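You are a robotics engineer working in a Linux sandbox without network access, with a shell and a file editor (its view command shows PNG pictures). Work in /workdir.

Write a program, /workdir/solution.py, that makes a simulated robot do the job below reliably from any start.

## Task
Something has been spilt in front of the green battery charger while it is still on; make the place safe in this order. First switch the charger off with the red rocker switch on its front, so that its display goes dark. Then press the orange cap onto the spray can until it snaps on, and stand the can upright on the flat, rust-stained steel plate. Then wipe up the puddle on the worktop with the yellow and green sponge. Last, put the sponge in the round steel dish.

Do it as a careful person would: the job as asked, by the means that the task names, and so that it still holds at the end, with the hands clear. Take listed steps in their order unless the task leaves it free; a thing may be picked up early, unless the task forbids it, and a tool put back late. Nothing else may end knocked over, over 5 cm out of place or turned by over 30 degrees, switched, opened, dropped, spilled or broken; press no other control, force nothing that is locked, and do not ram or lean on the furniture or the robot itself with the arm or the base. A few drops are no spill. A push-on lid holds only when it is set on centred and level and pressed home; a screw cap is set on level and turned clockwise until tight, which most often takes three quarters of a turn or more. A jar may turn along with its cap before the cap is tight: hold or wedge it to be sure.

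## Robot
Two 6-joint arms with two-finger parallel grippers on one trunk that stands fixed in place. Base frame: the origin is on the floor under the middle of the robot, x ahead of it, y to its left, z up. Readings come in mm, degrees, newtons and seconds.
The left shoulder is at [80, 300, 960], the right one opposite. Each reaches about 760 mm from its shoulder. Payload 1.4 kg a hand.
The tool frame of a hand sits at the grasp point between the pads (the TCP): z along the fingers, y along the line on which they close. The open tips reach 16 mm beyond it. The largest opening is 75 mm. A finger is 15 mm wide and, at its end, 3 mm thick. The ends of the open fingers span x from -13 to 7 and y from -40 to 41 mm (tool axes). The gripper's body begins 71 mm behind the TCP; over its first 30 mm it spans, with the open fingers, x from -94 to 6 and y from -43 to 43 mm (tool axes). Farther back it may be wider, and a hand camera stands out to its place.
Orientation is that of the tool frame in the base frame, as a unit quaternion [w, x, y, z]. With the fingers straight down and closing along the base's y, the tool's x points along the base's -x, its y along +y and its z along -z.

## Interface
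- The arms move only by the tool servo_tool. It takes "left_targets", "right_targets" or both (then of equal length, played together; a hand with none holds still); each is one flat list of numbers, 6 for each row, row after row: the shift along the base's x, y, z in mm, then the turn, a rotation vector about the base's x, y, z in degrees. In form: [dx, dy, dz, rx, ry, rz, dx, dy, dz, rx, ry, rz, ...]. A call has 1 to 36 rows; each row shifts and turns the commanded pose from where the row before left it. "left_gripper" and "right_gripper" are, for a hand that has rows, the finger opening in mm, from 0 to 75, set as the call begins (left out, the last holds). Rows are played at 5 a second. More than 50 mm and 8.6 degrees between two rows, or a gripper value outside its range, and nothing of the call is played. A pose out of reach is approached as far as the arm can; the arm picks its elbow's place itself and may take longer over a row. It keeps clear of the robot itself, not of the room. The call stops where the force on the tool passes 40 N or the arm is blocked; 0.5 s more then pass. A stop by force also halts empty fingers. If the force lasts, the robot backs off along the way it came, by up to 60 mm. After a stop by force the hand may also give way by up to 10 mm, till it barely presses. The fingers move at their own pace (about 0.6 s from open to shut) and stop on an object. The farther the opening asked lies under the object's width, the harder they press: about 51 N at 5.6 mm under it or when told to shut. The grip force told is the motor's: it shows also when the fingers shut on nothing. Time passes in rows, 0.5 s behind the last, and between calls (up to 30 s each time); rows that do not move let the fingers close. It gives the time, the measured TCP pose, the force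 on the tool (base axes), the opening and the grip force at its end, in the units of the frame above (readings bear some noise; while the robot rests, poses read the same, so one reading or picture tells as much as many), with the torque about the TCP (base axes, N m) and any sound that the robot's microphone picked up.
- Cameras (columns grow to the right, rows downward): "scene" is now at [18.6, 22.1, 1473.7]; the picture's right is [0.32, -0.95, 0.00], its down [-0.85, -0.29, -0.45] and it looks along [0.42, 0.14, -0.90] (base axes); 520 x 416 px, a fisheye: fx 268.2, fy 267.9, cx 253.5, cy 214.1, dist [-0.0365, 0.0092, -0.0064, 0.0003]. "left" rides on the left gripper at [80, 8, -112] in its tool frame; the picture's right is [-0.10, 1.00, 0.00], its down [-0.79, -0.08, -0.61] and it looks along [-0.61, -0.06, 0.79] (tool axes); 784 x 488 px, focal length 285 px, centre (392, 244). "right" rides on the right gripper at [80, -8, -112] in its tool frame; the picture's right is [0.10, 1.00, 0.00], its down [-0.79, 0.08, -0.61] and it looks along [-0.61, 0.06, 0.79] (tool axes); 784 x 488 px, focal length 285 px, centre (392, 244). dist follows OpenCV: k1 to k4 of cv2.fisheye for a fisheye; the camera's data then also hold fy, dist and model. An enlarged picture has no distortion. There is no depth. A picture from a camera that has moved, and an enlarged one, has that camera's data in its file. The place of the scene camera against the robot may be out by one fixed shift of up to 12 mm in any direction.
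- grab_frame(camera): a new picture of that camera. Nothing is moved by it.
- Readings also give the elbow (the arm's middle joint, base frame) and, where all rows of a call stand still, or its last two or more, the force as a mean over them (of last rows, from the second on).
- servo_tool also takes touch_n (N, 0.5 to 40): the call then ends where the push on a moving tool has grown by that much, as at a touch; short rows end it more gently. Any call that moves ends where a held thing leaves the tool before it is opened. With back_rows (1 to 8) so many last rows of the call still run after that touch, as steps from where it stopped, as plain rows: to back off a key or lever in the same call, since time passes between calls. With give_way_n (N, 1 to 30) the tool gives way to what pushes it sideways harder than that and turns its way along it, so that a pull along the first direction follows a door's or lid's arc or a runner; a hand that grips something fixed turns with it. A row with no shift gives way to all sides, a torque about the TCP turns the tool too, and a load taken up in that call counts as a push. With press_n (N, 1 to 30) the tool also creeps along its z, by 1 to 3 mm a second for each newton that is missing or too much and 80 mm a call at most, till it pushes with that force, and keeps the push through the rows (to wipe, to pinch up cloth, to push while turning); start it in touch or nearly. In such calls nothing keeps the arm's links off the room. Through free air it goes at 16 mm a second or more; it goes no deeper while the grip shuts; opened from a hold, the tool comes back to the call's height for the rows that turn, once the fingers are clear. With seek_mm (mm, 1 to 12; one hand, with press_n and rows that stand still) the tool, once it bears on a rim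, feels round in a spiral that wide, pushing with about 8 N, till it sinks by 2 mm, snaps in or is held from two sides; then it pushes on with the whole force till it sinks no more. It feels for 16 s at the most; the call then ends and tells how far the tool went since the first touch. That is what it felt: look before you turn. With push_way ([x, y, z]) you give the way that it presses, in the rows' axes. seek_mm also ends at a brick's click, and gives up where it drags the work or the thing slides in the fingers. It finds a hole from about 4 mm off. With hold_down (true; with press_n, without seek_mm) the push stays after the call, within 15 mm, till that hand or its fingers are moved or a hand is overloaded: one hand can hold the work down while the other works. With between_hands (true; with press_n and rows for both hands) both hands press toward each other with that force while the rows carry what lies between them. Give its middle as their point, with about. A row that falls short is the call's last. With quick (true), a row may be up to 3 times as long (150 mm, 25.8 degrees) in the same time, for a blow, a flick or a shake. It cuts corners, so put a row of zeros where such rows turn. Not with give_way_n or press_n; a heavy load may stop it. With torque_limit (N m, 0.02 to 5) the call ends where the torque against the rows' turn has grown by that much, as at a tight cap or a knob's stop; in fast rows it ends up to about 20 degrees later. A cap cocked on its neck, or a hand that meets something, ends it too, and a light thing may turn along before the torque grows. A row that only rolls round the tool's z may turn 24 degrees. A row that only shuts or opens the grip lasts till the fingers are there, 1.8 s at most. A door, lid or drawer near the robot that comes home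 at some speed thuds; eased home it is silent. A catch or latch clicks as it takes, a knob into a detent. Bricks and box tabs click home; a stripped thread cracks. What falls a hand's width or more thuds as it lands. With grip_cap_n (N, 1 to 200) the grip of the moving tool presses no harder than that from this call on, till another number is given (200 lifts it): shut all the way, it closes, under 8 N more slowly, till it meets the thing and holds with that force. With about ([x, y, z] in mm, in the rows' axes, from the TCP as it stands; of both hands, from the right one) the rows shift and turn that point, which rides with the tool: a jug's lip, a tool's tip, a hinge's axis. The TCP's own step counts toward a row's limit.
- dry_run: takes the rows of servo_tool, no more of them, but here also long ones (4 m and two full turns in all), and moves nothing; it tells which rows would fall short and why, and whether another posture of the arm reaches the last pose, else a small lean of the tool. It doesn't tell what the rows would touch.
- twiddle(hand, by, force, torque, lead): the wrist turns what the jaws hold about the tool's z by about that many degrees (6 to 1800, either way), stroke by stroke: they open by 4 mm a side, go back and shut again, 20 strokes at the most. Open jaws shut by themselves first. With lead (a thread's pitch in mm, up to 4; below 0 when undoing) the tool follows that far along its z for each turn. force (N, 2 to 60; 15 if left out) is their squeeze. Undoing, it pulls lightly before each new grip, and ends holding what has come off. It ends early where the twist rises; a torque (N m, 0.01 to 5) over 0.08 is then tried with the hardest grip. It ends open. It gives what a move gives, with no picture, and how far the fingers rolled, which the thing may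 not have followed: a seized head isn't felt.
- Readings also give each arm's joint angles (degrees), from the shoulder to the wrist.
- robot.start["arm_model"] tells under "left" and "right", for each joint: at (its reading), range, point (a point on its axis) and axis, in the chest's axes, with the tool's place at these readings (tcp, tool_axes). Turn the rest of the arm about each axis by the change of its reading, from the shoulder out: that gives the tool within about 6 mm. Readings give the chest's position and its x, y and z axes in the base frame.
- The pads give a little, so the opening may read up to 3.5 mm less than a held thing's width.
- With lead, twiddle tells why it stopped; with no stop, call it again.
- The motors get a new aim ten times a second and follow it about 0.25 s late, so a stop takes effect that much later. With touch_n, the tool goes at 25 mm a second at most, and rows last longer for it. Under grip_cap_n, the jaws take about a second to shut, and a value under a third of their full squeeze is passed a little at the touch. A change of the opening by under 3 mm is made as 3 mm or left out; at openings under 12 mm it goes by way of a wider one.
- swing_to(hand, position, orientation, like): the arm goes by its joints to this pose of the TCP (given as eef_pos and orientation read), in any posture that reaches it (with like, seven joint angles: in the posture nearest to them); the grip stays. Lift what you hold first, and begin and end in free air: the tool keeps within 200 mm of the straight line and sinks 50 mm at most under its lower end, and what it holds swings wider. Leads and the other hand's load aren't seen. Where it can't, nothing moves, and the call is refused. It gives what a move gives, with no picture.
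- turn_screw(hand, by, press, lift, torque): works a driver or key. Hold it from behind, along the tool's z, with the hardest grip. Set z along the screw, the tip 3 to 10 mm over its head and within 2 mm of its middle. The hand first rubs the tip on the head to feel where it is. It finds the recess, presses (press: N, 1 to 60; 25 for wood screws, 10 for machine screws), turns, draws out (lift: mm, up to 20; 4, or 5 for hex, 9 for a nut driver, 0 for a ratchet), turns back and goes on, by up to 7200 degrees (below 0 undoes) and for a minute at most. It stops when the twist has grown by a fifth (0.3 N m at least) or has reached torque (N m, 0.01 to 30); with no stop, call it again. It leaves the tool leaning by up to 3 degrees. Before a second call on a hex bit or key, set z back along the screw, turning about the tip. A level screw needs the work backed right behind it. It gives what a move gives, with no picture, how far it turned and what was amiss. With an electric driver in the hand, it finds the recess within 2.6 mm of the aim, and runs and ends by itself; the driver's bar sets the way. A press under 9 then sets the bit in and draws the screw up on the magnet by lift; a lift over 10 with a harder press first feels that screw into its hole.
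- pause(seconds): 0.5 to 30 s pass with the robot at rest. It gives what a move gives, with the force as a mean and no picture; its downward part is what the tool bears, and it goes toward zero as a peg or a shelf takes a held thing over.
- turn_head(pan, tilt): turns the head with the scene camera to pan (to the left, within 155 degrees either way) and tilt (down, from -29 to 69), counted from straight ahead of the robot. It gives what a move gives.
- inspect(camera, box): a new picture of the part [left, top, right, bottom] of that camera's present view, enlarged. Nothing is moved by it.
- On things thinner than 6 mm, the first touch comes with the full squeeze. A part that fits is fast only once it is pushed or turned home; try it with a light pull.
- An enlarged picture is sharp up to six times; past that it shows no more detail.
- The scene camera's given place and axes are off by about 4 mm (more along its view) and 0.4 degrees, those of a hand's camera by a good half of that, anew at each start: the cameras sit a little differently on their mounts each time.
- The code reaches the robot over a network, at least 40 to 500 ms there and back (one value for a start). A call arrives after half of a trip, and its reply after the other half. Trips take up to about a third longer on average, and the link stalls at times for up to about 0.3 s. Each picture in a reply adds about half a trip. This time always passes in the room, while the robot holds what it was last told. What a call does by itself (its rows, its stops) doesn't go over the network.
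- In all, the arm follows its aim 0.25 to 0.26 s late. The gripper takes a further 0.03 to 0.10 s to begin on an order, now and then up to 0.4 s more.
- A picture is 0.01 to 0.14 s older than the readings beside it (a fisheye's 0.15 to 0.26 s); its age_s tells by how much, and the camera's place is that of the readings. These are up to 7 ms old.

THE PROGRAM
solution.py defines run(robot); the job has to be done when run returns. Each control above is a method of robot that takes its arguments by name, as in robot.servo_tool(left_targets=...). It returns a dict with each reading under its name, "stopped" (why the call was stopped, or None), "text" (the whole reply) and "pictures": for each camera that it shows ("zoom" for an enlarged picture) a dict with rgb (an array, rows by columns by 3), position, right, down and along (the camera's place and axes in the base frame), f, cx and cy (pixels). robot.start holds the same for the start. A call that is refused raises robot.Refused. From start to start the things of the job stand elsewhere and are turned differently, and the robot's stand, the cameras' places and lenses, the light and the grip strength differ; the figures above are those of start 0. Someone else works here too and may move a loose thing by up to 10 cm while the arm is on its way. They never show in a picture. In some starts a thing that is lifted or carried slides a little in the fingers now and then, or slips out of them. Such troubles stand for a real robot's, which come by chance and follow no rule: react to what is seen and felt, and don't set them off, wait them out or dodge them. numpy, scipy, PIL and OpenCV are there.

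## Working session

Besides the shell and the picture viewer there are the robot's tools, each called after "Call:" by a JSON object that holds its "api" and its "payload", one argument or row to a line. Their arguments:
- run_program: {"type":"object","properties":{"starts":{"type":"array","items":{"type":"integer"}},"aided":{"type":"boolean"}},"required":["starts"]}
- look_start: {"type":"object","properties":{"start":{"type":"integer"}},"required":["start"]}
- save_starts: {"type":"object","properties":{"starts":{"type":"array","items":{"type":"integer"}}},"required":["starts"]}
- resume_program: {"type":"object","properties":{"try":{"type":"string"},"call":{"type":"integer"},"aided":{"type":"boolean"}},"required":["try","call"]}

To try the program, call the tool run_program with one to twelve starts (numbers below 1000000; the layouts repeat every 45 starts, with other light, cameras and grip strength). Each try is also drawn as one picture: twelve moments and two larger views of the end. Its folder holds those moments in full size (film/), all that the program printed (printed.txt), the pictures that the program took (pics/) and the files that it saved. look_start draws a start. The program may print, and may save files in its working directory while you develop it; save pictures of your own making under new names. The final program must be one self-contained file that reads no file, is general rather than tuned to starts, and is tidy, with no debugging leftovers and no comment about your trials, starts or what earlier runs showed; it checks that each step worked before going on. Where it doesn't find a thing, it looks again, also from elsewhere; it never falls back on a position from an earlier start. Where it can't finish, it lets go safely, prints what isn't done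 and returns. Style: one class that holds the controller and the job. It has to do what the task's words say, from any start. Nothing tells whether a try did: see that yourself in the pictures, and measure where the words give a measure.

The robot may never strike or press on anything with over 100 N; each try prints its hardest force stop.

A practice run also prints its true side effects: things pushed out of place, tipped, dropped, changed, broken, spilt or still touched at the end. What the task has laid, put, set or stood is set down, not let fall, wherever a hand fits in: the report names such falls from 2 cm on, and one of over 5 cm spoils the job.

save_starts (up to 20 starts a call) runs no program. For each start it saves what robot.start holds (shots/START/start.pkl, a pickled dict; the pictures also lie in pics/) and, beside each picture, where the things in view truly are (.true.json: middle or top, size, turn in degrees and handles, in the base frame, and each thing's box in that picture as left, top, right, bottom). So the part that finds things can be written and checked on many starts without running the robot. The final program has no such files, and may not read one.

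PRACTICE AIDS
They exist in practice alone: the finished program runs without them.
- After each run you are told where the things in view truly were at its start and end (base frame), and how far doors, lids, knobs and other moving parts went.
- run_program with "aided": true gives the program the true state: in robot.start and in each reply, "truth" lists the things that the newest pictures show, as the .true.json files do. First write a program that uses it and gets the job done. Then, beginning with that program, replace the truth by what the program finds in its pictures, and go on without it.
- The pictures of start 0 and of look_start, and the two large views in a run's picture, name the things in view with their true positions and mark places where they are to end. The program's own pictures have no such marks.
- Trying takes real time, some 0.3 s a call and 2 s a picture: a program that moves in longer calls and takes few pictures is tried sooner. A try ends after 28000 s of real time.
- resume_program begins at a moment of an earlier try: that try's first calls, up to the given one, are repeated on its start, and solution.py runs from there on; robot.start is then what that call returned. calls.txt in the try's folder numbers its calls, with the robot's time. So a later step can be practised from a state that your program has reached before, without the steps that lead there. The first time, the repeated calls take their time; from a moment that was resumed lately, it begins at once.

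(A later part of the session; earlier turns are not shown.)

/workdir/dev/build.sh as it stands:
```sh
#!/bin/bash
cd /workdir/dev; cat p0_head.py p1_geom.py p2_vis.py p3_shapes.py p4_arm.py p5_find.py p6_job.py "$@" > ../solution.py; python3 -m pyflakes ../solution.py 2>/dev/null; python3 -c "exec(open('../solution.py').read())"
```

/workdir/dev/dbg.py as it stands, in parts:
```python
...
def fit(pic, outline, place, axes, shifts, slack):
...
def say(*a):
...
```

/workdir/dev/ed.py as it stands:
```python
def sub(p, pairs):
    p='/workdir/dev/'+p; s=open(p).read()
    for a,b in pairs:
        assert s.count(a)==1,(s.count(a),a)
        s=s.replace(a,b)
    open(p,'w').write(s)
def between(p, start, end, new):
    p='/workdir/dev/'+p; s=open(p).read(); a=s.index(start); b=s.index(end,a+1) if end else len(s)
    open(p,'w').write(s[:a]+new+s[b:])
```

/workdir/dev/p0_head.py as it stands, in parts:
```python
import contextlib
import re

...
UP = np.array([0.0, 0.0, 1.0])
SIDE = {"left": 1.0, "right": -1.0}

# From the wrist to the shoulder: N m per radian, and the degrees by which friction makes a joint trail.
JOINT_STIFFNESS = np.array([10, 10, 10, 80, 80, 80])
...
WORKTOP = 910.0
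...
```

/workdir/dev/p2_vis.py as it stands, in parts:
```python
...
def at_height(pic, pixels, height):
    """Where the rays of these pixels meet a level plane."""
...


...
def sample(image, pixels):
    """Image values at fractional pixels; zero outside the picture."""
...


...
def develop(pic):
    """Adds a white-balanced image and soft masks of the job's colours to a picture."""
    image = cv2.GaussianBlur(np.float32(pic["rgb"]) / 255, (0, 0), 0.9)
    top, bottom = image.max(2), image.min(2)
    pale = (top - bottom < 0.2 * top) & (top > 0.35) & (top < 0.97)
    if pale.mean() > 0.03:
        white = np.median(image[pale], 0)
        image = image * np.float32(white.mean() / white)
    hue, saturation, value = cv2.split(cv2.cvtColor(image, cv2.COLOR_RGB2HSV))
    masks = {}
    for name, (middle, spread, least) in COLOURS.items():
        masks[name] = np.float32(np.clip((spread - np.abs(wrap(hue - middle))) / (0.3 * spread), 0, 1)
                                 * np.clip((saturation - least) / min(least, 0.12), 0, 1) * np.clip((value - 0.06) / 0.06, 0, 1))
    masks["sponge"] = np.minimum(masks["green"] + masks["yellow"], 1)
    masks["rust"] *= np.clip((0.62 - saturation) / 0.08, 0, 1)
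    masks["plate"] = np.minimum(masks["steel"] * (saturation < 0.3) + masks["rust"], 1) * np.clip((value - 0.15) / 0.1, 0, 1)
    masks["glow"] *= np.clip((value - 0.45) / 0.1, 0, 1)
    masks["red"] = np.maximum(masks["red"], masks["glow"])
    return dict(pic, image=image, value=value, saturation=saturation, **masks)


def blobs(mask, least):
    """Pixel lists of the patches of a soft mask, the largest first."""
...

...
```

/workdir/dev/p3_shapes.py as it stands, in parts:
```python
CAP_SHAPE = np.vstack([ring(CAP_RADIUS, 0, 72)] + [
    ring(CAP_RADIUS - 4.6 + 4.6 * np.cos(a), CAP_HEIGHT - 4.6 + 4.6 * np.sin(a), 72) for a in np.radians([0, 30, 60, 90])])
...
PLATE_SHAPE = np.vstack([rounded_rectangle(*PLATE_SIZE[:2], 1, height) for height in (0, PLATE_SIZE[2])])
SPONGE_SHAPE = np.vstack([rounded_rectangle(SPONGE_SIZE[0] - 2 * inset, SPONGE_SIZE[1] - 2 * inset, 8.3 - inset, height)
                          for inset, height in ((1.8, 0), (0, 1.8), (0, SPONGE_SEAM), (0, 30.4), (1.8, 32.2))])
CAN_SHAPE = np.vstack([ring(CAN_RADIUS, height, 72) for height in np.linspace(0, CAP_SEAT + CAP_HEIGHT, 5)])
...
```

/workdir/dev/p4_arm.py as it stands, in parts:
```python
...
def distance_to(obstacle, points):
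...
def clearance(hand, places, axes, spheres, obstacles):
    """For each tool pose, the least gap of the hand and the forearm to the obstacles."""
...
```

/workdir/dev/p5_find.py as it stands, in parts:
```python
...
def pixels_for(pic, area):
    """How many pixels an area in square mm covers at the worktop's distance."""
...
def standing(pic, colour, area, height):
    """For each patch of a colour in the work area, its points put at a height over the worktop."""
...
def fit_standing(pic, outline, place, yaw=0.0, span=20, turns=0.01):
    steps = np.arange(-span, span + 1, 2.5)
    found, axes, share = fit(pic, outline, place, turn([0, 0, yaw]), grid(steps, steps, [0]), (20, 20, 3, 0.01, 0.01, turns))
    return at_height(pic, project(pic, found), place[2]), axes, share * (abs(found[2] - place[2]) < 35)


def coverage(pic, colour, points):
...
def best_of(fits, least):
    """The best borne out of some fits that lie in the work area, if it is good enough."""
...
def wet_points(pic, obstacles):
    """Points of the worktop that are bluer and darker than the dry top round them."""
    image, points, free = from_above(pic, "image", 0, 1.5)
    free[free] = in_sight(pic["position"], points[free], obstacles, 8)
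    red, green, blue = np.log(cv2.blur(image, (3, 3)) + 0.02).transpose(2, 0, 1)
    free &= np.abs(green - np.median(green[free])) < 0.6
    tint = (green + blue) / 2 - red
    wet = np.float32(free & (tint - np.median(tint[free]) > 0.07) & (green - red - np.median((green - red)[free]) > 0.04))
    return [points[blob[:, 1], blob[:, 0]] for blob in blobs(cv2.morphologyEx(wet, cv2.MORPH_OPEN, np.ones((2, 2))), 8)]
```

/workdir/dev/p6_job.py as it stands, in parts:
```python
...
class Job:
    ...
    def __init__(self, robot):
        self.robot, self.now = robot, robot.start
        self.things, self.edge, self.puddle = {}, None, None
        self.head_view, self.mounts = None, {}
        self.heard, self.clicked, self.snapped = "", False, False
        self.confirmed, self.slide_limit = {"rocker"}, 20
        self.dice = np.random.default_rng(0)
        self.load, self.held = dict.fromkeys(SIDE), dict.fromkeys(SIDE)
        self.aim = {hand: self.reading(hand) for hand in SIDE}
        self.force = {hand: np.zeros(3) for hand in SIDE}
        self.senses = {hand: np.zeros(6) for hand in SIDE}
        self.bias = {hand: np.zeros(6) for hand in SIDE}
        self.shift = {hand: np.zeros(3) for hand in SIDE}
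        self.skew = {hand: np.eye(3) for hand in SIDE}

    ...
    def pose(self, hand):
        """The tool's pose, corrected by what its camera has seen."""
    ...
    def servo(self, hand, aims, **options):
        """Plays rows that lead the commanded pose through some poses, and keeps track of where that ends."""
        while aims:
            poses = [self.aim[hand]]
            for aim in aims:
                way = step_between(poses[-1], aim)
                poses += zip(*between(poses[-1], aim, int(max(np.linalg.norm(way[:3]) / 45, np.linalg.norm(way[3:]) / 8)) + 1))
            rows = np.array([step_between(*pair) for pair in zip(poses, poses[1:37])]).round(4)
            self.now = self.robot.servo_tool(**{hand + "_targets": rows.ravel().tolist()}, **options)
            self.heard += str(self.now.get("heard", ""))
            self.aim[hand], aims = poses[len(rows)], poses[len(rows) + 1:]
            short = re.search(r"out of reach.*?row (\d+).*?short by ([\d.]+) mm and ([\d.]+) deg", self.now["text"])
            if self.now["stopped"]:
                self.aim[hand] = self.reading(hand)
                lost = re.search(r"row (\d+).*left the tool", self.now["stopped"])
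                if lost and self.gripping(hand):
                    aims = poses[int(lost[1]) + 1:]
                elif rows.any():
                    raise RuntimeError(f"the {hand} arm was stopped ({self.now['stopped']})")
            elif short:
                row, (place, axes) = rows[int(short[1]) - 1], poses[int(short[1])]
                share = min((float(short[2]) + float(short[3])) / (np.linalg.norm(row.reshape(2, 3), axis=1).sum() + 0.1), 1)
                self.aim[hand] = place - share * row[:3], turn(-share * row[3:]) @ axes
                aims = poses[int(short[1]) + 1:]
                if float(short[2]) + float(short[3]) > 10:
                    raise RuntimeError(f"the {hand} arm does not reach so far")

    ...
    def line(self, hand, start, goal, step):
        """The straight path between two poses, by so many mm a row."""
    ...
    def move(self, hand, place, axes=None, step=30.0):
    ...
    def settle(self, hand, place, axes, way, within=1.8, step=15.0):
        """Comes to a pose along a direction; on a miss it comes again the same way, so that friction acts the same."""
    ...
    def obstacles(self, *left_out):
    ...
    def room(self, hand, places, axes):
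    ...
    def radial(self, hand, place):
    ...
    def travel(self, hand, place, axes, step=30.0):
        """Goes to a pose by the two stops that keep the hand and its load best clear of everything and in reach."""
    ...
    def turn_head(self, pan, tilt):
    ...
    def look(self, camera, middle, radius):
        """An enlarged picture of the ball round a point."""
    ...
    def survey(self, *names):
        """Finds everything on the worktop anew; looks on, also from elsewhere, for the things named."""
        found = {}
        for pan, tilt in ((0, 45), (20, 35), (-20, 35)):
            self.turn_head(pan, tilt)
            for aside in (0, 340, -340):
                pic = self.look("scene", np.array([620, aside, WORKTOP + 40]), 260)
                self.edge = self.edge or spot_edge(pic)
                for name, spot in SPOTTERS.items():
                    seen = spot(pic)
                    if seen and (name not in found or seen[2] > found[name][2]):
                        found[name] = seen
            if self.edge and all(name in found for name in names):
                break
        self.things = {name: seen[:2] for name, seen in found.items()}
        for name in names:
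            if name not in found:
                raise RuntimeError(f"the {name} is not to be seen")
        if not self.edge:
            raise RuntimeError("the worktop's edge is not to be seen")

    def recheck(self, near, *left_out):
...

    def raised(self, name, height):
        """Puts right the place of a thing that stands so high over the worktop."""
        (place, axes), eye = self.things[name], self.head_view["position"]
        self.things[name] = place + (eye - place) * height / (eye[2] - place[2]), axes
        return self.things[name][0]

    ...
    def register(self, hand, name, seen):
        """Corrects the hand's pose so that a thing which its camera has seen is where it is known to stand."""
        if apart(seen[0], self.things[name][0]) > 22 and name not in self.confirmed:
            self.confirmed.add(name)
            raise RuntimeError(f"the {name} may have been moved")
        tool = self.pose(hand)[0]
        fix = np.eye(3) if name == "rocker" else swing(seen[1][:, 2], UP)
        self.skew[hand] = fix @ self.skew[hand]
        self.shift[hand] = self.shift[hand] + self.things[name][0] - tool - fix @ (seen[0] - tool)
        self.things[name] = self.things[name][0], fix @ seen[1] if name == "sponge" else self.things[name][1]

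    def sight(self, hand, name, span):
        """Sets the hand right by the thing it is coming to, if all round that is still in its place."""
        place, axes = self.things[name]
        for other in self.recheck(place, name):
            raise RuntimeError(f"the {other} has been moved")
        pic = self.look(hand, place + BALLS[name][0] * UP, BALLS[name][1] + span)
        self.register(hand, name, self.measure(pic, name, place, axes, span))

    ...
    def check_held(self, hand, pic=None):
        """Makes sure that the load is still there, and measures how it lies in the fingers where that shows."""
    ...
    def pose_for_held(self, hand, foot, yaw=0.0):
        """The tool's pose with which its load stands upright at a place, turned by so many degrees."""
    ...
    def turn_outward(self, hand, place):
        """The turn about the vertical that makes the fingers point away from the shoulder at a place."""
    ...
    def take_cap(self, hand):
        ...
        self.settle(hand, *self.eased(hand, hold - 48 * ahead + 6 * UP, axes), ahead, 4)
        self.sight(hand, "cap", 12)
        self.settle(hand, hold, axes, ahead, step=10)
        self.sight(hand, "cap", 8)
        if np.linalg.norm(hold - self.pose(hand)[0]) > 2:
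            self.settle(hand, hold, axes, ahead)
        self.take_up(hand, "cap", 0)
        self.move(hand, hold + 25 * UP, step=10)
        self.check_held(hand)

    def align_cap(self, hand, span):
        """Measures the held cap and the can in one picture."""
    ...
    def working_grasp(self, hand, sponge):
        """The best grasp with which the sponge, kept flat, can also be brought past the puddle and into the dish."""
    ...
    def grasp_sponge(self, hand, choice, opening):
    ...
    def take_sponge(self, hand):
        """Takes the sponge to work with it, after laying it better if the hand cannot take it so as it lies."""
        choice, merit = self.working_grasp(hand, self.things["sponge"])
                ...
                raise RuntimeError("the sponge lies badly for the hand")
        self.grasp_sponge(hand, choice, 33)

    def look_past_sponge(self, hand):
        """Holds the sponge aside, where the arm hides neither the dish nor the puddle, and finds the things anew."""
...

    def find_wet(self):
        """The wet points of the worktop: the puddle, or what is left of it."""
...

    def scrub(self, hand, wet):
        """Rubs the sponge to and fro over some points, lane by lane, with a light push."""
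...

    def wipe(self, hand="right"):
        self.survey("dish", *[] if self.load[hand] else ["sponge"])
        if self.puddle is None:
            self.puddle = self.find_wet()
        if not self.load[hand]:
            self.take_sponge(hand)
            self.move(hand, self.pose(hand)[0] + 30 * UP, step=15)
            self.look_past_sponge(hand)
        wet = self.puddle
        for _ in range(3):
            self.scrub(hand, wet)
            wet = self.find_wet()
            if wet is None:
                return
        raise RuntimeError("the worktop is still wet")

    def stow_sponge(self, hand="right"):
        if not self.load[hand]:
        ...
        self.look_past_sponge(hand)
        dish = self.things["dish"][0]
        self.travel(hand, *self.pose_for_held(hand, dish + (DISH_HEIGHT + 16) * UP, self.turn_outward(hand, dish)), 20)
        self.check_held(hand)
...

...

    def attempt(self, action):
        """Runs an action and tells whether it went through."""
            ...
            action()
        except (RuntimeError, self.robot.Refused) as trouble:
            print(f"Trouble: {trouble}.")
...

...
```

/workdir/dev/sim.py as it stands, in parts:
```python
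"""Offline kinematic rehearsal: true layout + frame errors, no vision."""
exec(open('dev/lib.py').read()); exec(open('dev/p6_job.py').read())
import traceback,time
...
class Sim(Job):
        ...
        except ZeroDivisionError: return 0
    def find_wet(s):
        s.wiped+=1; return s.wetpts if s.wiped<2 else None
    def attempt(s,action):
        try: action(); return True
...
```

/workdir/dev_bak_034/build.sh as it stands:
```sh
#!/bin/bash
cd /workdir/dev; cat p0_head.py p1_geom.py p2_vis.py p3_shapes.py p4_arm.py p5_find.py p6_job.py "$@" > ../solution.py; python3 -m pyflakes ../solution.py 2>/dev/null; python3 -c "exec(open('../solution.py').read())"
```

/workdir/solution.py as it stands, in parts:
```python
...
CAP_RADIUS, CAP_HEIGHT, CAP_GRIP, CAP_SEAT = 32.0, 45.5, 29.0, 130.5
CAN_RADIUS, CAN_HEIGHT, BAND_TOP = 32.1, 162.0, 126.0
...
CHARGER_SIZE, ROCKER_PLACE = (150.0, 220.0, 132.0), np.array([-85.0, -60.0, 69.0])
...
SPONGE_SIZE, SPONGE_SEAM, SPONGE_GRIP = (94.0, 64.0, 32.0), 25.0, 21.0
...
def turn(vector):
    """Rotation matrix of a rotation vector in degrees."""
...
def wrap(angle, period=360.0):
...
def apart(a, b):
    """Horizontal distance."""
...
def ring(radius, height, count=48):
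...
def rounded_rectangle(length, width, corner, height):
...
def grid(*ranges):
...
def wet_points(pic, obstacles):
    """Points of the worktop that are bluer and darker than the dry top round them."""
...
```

```bash
cd /workdir && cat > /tmp/e5.py <<'E'
exec(open('/workdir/dev/ed.py').read())
sub('p0_head.py',[('import contextlib\n','''"""Switches the charger off, caps the spray can and stands it on the plate, wipes up the puddle and stows the sponge.

The scene camera finds the things. Close to each, the hand's own camera corrects the hand's pose. The arms are
soft, so a force is exerted by commanding the pose to which the joints would give way under it.
"""
import contextlib
'''),
('''SIDE = {"left": 1.0, "right": -1.0}
''','''SIDE = {"left": 1.0, "right": -1.0}
HEAD_POSES = (0, 45), (20, 35), (-20, 35)
''')])
sub('p6_job.py',[
('self.confirmed, self.slide_limit = {"rocker"}, 20','self.doubted, self.slide_limit = set(), 20'),
('for pan, tilt in ((0, 45), (20, 35), (-20, 35)):','for pan, tilt in HEAD_POSES:'),
('''        self.things = {name: seen[:2] for name, seen in found.items()}
        for name in names:
            if name not in found:
                raise RuntimeError(f"the {name} is not to be seen")
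        if not self.edge:
            raise RuntimeError("the worktop's edge is not to be seen")
''','''        found = {name: seen[:2] for name, seen in found.items()}
        self.things.update(found)
        for name in names:
            if name not in found:
                raise RuntimeError(f"the {name} is not to be seen")
        if not self.edge:
            raise RuntimeError("the worktop's edge is not to be seen")
        self.things = found
'''),
('''    def raised(self''','''    def doubt(self, name):
        """Breaks a step off, once for each thing, so that a thing that seems to have been moved is sought anew."""
        if name not in self.doubted:
            self.doubted.add(name)
            raise RuntimeError(f"the {name} seems to have been moved")

    def raised(self'''),
('''        if apart(seen[0], self.things[name][0]) > 22 and name not in self.confirmed:
            self.confirmed.add(name)
            raise RuntimeError(f"the {name} may have been moved")
''','''        if name != "rocker" and apart(seen[0], self.things[name][0]) > 22:
            self.doubt(name)
'''),
('''            raise RuntimeError(f"the {other} has been moved")
''','''            self.doubt(other)
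'''),
('''        self.check_held(hand)
        self.travel(hand, place - (stroke + 70) * side - 20 * out + 60 * UP, axes, 20)
''','''        self.check_held(hand)
'''),
('''        self.grasp_sponge(hand, choice, 33)
''','''        self.grasp_sponge(hand, choice, 33)
        self.move(hand, self.pose(hand)[0] + 30 * UP, step=15)
'''),
('except (RuntimeError, self.robot.Refused) as trouble','except (RuntimeError, LookupError, ValueError, self.robot.Refused) as trouble'),
])
between('p6_job.py','    def look_past_sponge','    def scrub','''    def hold_sponge_aside(self, hand):
        """Holds the sponge where the arm hides neither the dish nor the puddle, and finds the things anew."""
        if not self.load[hand]:
            self.survey("sponge", "dish")
            self.take_sponge(hand)
        beside = np.maximum(self.things["dish"][0] + [-60, 130 * SIDE[hand], 90], [self.edge + 60, -620, 0])
        self.travel(hand, *self.pose_for_held(hand, beside, self.turn_outward(hand, beside)), 20)
        self.check_held(hand)
        self.survey("dish")

    def wet_patches(self, near, radius):
        """The wet patches of the worktop round a point, the largest first."""
        patches = wet_points(self.look("scene", near, radius), self.obstacles("worktop"))
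        return [patch for patch in patches if 15 < patch.mean(0)[0] - self.edge < 260]

    def find_puddle(self):
        for pan, tilt in HEAD_POSES:
            self.turn_head(pan, tilt)
            patches = self.wet_patches(np.array([self.edge + 130, 0, WORKTOP]), 260)
            if patches and len(patches[0]) > 150:
                return np.vstack([patch for patch in patches if apart(patch.mean(0), patches[0].mean(0)) < 100])
        raise RuntimeError("the puddle is not to be seen")

''')
between('p6_job.py','    def wipe(','        dish = self.things["dish"][0]\n','''    def wipe(self, hand="right"):
        if self.puddle is None:
            self.survey("sponge", "dish")
            self.puddle = self.find_puddle()
        wet, middle = [self.puddle], self.puddle.mean(0)
        self.hold_sponge_aside(hand)
        for _ in range(3):
            self.scrub(hand, np.vstack(wet))
            self.hold_sponge_aside(hand)
            wet = [patch for patch in self.wet_patches(middle, 130) if apart(patch.mean(0), middle) < 100]
            if not wet:
                return
        raise RuntimeError("the worktop is still wet")

    def stow_sponge(self, hand="right"):
        self.hold_sponge_aside(hand)
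''')
between('dbg.py','    def find_wet(self):','    def attempt','''    def wet_patches(self, *a):
        w = super().wet_patches(*a); say('WET', self.tag, [len(p) for p in w] or None, *[p.mean(0)[:2] for p in w])
        return w
''')
sub('sim.py',[('''    def find_wet(s):
        s.wiped+=1; return s.wetpts if s.wiped<2 else None
''','''    def turn_head(s,*a): pass
    def wet_patches(s,*a):
        s.wiped+=1; return [s.wetpts] if s.wiped<2 else []
''')])
E
python3 /tmp/e5.py; dev/build.sh dbg.py; sed -n '/def hold_sponge_aside/,/the whole job/p' dev/p6_job.py; awk 'length>120' solution.py | wc -l; awk 'length>130' solution.py | cut -c1-60
```

```text
    def hold_sponge_aside(self, hand):
        """Holds the sponge where the arm hides neither the dish nor the puddle, and finds the things anew."""
        if not self.load[hand]:
            self.survey("sponge", "dish")
            self.take_sponge(hand)
        beside = np.maximum(self.things["dish"][0] + [-60, 130 * SIDE[hand], 90], [self.edge + 60, -620, 0])
        self.travel(hand, *self.pose_for_held(hand, beside, self.turn_outward(hand, beside)), 20)
        self.check_held(hand)
        self.survey("dish")

    def wet_patches(self, near, radius):
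        """The wet patches of the worktop round a point, the largest first."""
        patches = wet_points(self.look("scene", near, radius), self.obstacles("worktop"))
        return [patch for patch in patches if 15 < patch.mean(0)[0] - self.edge < 260]

    def find_puddle(self):
        for pan, tilt in HEAD_POSES:
            self.turn_head(pan, tilt)
            patches = self.wet_patches(np.array([self.edge + 130, 0, WORKTOP]), 260)
            if patches and len(patches[0]) > 150:
                return np.vstack([patch for patch in patches if apart(patch.mean(0), patches[0].mean(0)) < 100])
        raise RuntimeError("the puddle is not to be seen")

    def scrub(self, hand, wet):
        """Rubs the sponge to and fro over some points, lane by lane, with a light push."""
        middle = (wet.min(0) + wet.max(0)) / 2
        out, push = level(self.radial(hand, middle)), 4.0
        side = np.cross(UP, out)
        lane, stroke = np.abs((wet - middle) @ np.c_[out, side]).max(0) + [-15, 40]
        place, axes = self.pose_for_held(hand, middle, self.turn_outward(hand, middle))
        spheres, obstacles, stations = self.spheres(hand), self.obstacles("worktop"), []
        for offset in np.linspace(-max(lane, 12), max(lane, 12), max(int(lane / 20) + 2, 3)):
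            line = place + offset * out + np.outer(np.arange(-stroke, stroke + 5, 10), side)
            frames = np.array([axes] * len(line))
            line = line[np.minimum(clearance(hand, line, frames, spheres, obstacles), self.room(hand, line, frames)) > 8]
            stations += [*line, *line[-2::-1]]
        if len(stations) < 3:
            raise RuntimeError("there is no room to wipe")
        self.travel(hand, stations[0] + (DISH_HEIGHT + 12) * UP, axes, 20)
        self.settle(hand, stations[0] + 20 * UP, axes, -UP, 6)
        self.check_held(hand)
        drags = 0.6 * push * uniform_filter1d(unit(np.diff(stations, axis=0, prepend=stations[:1])), 3, axis=0)
        path = [(stations[0] + rise * UP, axes, np.zeros(3)) for rise in (15, 10, 5, 0)]
        path += [(stations[0], axes, -share * push * UP) for share in (0.33, 0.66)]
        path += [(station, axes, drag - push * UP) for station, drag in zip(stations, drags)]
        path += [(stations[-1], axes, share * path[-1][2]) for share in (0.66, 0.33, 0)]
        self.follow(hand, path + [(stations[-1] + rise * UP, axes, np.zeros(3)) for rise in (10, 20, 30)])
        self.check_held(hand)

    def wipe(self, hand="right"):
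        if self.puddle is None:
            self.survey("sponge", "dish")
            self.puddle = self.find_puddle()
        wet, middle = [self.puddle], self.puddle.mean(0)
        self.hold_sponge_aside(hand)
        for _ in range(3):
            self.scrub(hand, np.vstack(wet))
            self.hold_sponge_aside(hand)
            wet = [patch for patch in self.wet_patches(middle, 130) if apart(patch.mean(0), middle) < 100]
            if not wet:
                return
        raise RuntimeError("the worktop is still wet")

    def stow_sponge(self, hand="right"):
        self.hold_sponge_aside(hand)
        dish = self.things["dish"][0]
        self.travel(hand, *self.pose_for_held(hand, dish + (DISH_HEIGHT + 16) * UP, self.turn_outward(hand, dish)), 20)
        self.check_held(hand)
        self.set_down(hand, dish + DISH_FLOOR * UP)
        self.park(hand)
        self.survey("sponge", "dish")
        if apart(self.raised("sponge", DISH_FLOOR), self.things["dish"][0]) > 25:
            raise RuntimeError("the sponge is not in the dish")

    # ------------------------------------------------------------ the whole job
32
    names = [f.name for f in traceback.extract_stack() if f.
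            say(f"t{self.now['time']:.0f} {caller()} n{len(r
        LOG[-1] += ' '.join(f' shift {self.shift[hand]} skew
            k = len(LOG) - n; LOG[-1] += ' '.join(f' SETTLE 
        finally: say('SURVEY', self.tag, self.edge, *[f'{n} 
            pickle.dump((bare(self.look(hand, place, 130)), 
```

```bash
cd /workdir && for f in p0_head p1_geom p2_vis p3_shapes p4_arm p5_find p6_job; do awk -v f=$f 'length>120 {print f": "$0}' dev/$f.py; done; dev/build.sh; python3 - <<'E'
import re,ast
s=open('/workdir/solution.py').read(); t=ast.parse(s)
names=[n.name for n in ast.walk(t) if isinstance(n,ast.FunctionDef)]+[x.id for n in t.body if isinstance(n,ast.Assign) for tg in n.targets for x in ast.walk(tg) if isinstance(x,ast.Name)]
print([n for n in names if len(re.findall(r'\b'+n+r'\b',s))<2])
print(len(s.split('\n')))
E
```

```text
p2_vis:                                  * np.clip((saturation - least) / min(least, 0.12), 0, 1) * np.clip((value - 0.06) / 0.06, 0, 1))
p2_vis:     masks["plate"] = np.minimum(masks["steel"] * (saturation < 0.3) + masks["rust"], 1) * np.clip((value - 0.15) / 0.1, 0, 1)
p2_vis:             gain = 0.12 * np.minimum(np.abs(sample(layer, pixels - step / 2) - sample(layer, pixels + step / 2)) / 0.15, 1)
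p3_shapes:     ring(CAP_RADIUS - 4.6 + 4.6 * np.cos(a), CAP_HEIGHT - 4.6 + 4.6 * np.sin(a), 72) for a in np.radians([0, 30, 60, 90])])
p3_shapes: CHARGER_SHAPE = np.vstack([rounded_rectangle(CHARGER_SIZE[0] - 2 * inset, CHARGER_SIZE[1] - 2 * inset, 7 - inset, height)
p4_arm:               "plate": [(PLATE_SIZE[2], 0, PLATE_SIZE[:2])], "sponge": [(SPONGE_SIZE[2], 8, np.array(SPONGE_SIZE[:2]) - 16)],
p5_find:     patches = [at_height(pic, blob, WORKTOP + height) - height * UP for blob in blobs(pic[colour], pixels_for(pic, area))]
p5_find:     found, axes, share = fit(pic, outline, place, turn([0, 0, yaw]), grid(steps, steps, [0]), (20, 20, 3, 0.01, 0.01, turns))
p5_find:     fits = [fit_standing(pic, outline, patch.mean(0)) for patch in standing(pic, "orange", 1200, height + CAP_HEIGHT / 2)]
p5_find:     return best_of([found for found in fits if coverage(pic, "orange", found[0] + height * UP + 0.9 * CAP_SHAPE) > 0.8], 0.6)
p5_find:         fits.append(fit_standing(pic, sponge_outline, np.array([*middle, WORKTOP]), angle + 90 * (size[1] > size[0]), turns=15))
p5_find:     wet = np.float32(free & (tint - np.median(tint[free]) > 0.07) & (green - red - np.median((green - red)[free]) > 0.04))
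p6_job:                 poses += zip(*between(poses[-1], aim, int(max(np.linalg.norm(way[:3]) / 45, np.linalg.norm(way[3:]) / 8)) + 1))
p6_job:                 share = min((float(short[2]) + float(short[3])) / (np.linalg.norm(row.reshape(2, 3), axis=1).sum() + 0.1), 1)
p6_job:         score = np.minimum(self.room(hand, place, frames), 16) + np.minimum(gap, 20) - 0.3 * np.linalg.norm(turns, axis=1)
p6_job:         """The pose of a thing in a hand camera's picture, sought within span mm of a guess or of where it may have slid."""
p6_job:         room = np.minimum(self.room(hand, hold, axes), self.room(hand, can + (CAN_HEIGHT + 12 + CAP_GRIP) * UP, over_can))
p6_job:         score = np.min([gap, 2 * ground, room], 0).clip(None, 25) - 0.01 * np.abs(choices[:, 0] - self.radial(hand, cap))
p6_job:             beside = min(distance_to(obstacle, here * [1, 1, 0] + WORKTOP * UP) for obstacle in self.obstacles("worktop"))
p6_job:             self.settle(hand, *self.pose_for_held(hand, goal, np.clip(self.turn_outward(hand, goal), -8, 8)), np.zeros(3), 5, 12)
p6_job:             merit = np.minimum(merit, self.room(hand, foot + (onward @ (places - sponge[0])[..., None])[..., 0], onward @ frames))
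p6_job:                 worth = both.max() + min(self.working_grasp(hand, laid)[1], 20) - 0.03 * (apart(spot, sponge[0]) + abs(yaw))
p6_job:             line = line[np.minimum(clearance(hand, line, frames, spheres, obstacles), self.room(hand, line, frames)) > 8]
['__init__']
1407
```

```bash
cd /workdir && cat > /tmp/e6.py <<'E'
exec(open('/workdir/dev/ed.py').read())
sub('p2_vis.py',[
('''        masks[name] = np.float32(np.clip((spread - np.abs(wrap(hue - middle))) / (0.3 * spread), 0, 1)
                                 * np.clip((saturation - least) / min(least, 0.12), 0, 1) * np.clip((value - 0.06) / 0.06, 0, 1))
''','''        masks[name] = np.float32(np.clip((spread - np.abs(wrap(hue - middle))) / (0.3 * spread), 0, 1)
                                 * np.clip((saturation - least) / min(least, 0.12), 0, 1)
                                 * np.clip((value - 0.06) / 0.06, 0, 1))
'''),
('''    masks["plate"] = np.minimum(masks["steel"] * (saturation < 0.3) + masks["rust"], 1) * np.clip((value - 0.15) / 0.1, 0, 1)
''','''    masks["plate"] = np.minimum(masks["steel"] * (saturation < 0.3) + masks["rust"], 1)
    masks["plate"] *= np.clip((value - 0.15) / 0.1, 0, 1)
'''),
('''            gain = 0.12 * np.minimum(np.abs(sample(layer, pixels - step / 2) - sample(layer, pixels + step / 2)) / 0.15, 1)
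''','''            contrast = np.abs(sample(layer, pixels - step / 2) - sample(layer, pixels + step / 2))
            gain = 0.12 * np.minimum(contrast / 0.15, 1)
''')])
sub('p3_shapes.py',[
('''    ring(CAP_RADIUS - 4.6 + 4.6 * np.cos(a), CAP_HEIGHT - 4.6 + 4.6 * np.sin(a), 72) for a in np.radians([0, 30, 60, 90])])
''','''    ring(CAP_RADIUS - 4.6 + 4.6 * np.cos(a), CAP_HEIGHT - 4.6 + 4.6 * np.sin(a), 72)
    for a in np.radians([0, 30, 60, 90])])
'''),
('''np.vstack([rounded_rectangle(CHARGER_SIZE[0] - 2 * inset, CHARGER_SIZE[1] - 2 * inset, 7 - inset, height)
                           for inset''','''np.vstack([
    rounded_rectangle(CHARGER_SIZE[0] - 2 * inset, CHARGER_SIZE[1] - 2 * inset, 7 - inset, height)
    for inset'''),
('''np.vstack([rounded_rectangle(SPONGE_SIZE[0] - 2 * inset, SPONGE_SIZE[1] - 2 * inset, 8.3 - inset, height)
                          for inset''','''np.vstack([
    rounded_rectangle(SPONGE_SIZE[0] - 2 * inset, SPONGE_SIZE[1] - 2 * inset, 8.3 - inset, height)
    for inset''')])
sub('p4_arm.py',[
('''PLATE_SIZE[:2])], "sponge"''','''PLATE_SIZE[:2])],
              "sponge"''')])
sub('p5_find.py',[
('''    patches = [at_height(pic, blob, WORKTOP + height) - height * UP for blob in blobs(pic[colour], pixels_for(pic, area))]
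''','''    patches = [at_height(pic, blob, WORKTOP + height) - height * UP
               for blob in blobs(pic[colour], pixels_for(pic, area))]
'''),
('''    steps = np.arange(-span, span + 1, 2.5)
    found, axes, share = fit(pic, outline, place, turn([0, 0, yaw]), grid(steps, steps, [0]), (20, 20, 3, 0.01, 0.01, turns))
''','''    steps, slack = np.arange(-span, span + 1, 2.5), (20, 20, 3, 0.01, 0.01, turns)
    found, axes, share = fit(pic, outline, place, turn([0, 0, yaw]), grid(steps, steps, [0]), slack)
'''),
('''    fits = [fit_standing(pic, outline, patch.mean(0)) for patch in standing(pic, "orange", 1200, height + CAP_HEIGHT / 2)]
    return best_of([found for found in fits if coverage(pic, "orange", found[0] + height * UP + 0.9 * CAP_SHAPE) > 0.8], 0.6)
''','''    patches = standing(pic, "orange", 1200, height + CAP_HEIGHT / 2)
    fits, inside = [fit_standing(pic, outline, patch.mean(0)) for patch in patches], height * UP + 0.9 * CAP_SHAPE
    return best_of([found for found in fits if coverage(pic, "orange", found[0] + inside) > 0.8], 0.6)
'''),
('''        fits.append(fit_standing(pic, sponge_outline, np.array([*middle, WORKTOP]), angle + 90 * (size[1] > size[0]), turns=15))
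''','''        yaw = angle + 90 * (size[1] > size[0])
        fits.append(fit_standing(pic, sponge_outline, np.array([*middle, WORKTOP]), yaw, turns=15))
'''),
('''    tint = (green + blue) / 2 - red
    wet = np.float32(free & (tint - np.median(tint[free]) > 0.07) & (green - red - np.median((green - red)[free]) > 0.04))
''','''    bluer, greener = (tint - np.median(tint[free]) for tint in ((green + blue) / 2 - red, green - red))
    wet = np.float32(free & (bluer > 0.07) & (greener > 0.04))
'''),
('"""Points of the worktop that are bluer and darker than the dry top round them."""','"""The patches of the worktop, as lists of points, that are bluer than the dry top round them."""')])
sub('p6_job.py',[
('''                poses += zip(*between(poses[-1], aim, int(max(np.linalg.norm(way[:3]) / 45, np.linalg.norm(way[3:]) / 8)) + 1))
''','''                count = int(max(np.linalg.norm(way[:3]) / 45, np.linalg.norm(way[3:]) / 8)) + 1
                poses += zip(*between(poses[-1], aim, count))
'''),
('''                share = min((float(short[2]) + float(short[3])) / (np.linalg.norm(row.reshape(2, 3), axis=1).sum() + 0.1), 1)
''','''                missing = float(short[2]) + float(short[3])
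                share = min(missing / (np.linalg.norm(row.reshape(2, 3), axis=1).sum() + 0.1), 1)
'''),
('if float(short[2]) + float(short[3]) > 10:','if missing > 10:'),
('''        score = np.minimum(self.room(hand, place, frames), 16) + np.minimum(gap, 20) - 0.3 * np.linalg.norm(turns, axis=1)
''','''        room = self.room(hand, place, frames)
        score = np.minimum(room, 16) + np.minimum(gap, 20) - 0.3 * np.linalg.norm(turns, axis=1)
'''),
('''"""The pose of a thing in a hand camera's picture, sought within span mm of a guess or of where it may have slid."""''',
 '''"""A thing's pose in a hand camera's picture, sought within span mm of a guess, or where it may have slid."""'''),
('''        room = np.minimum(self.room(hand, hold, axes), self.room(hand, can + (CAN_HEIGHT + 12 + CAP_GRIP) * UP, over_can))
        score = np.min([gap, 2 * ground, room], 0).clip(None, 25) - 0.01 * np.abs(choices[:, 0] - self.radial(hand, cap))
''','''        room = self.room(hand, hold, axes), self.room(hand, can + (CAN_HEIGHT + 12 + CAP_GRIP) * UP, over_can)
        askew = np.abs(choices[:, 0] - self.radial(hand, cap))
        score = np.min([gap, 2 * ground, *room], 0).clip(None, 25) - 0.01 * askew
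'''),
('''            beside = min(distance_to(obstacle, here * [1, 1, 0] + WORKTOP * UP) for obstacle in self.obstacles("worktop"))
''','''            beside = min(distance_to(obstacle, np.r_[here[:2], WORKTOP]) for obstacle in self.obstacles("worktop"))
'''),
('''            self.settle(hand, *self.pose_for_held(hand, goal, np.clip(self.turn_outward(hand, goal), -8, 8)), np.zeros(3), 5, 12)
''','''            yaw = np.clip(self.turn_outward(hand, goal), -8, 8)
            self.settle(hand, *self.pose_for_held(hand, goal, yaw), np.zeros(3), 5, 12)
'''),
('''            merit = np.minimum(merit, self.room(hand, foot + (onward @ (places - sponge[0])[..., None])[..., 0], onward @ frames))
''','''            there = foot + (onward @ (places - sponge[0])[..., None])[..., 0]
            merit = np.minimum(merit, self.room(hand, there, onward @ frames))
'''),
('''                worth = both.max() + min(self.working_grasp(hand, laid)[1], 20) - 0.03 * (apart(spot, sponge[0]) + abs(yaw))
''','''                effort = 0.03 * (apart(spot, sponge[0]) + abs(yaw))
                worth = both.max() + min(self.working_grasp(hand, laid)[1], 20) - effort
'''),
('''            line = line[np.minimum(clearance(hand, line, frames, spheres, obstacles), self.room(hand, line, frames)) > 8]
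''','''            line = line[(clearance(hand, line, frames, spheres, obstacles) > 8) & (self.room(hand, line, frames) > 8)]
'''),
])
E
python3 /tmp/e6.py; dev/build.sh; awk 'length>120' solution.py; grep -n -B3 -A1 "^# -----" solution.py | head -60; dev/build.sh dbg.py
```

```text
35-           "green": (132, 42, 0.055), "yellow": (51, 16, 0.33), "wood": (29, 16, 0.45),
36-           "rust": (6, 20, 0.18), "steel": (225, 70, 0.035), "glow": (-10, 22, 0.15)}
37-
38:# ---------------------------------------------------------------- geometry
39-
--
101-    return np.stack(np.meshgrid(*ranges, indexing="ij"), -1).reshape(-1, len(ranges)).astype(float)
102-
103-
104:# ---------------------------------------------------------------- pictures
105-
--
323-CAN_SHAPE = np.vstack([ring(CAN_RADIUS, height, 72) for height in np.linspace(0, CAP_SEAT + CAP_HEIGHT, 5)])
324-DIGITS = ROCKER_PLACE + grid([9], np.arange(60, 132, 2), np.arange(-12, 13, 2))
325-
326:# ---------------------------------------------------------------- reach and clearance
327-
--
441-def parking(hand):
442-    return np.array([240.0, 520 * SIDE[hand], 1110.0]), tool_axes(50 * SIDE[hand], 55)
443-
444:# ---------------------------------------------------------------- finding things from above
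445-
--
584-
585-
586-
587:# ---------------------------------------------------------------- the controller and the job
588-
```

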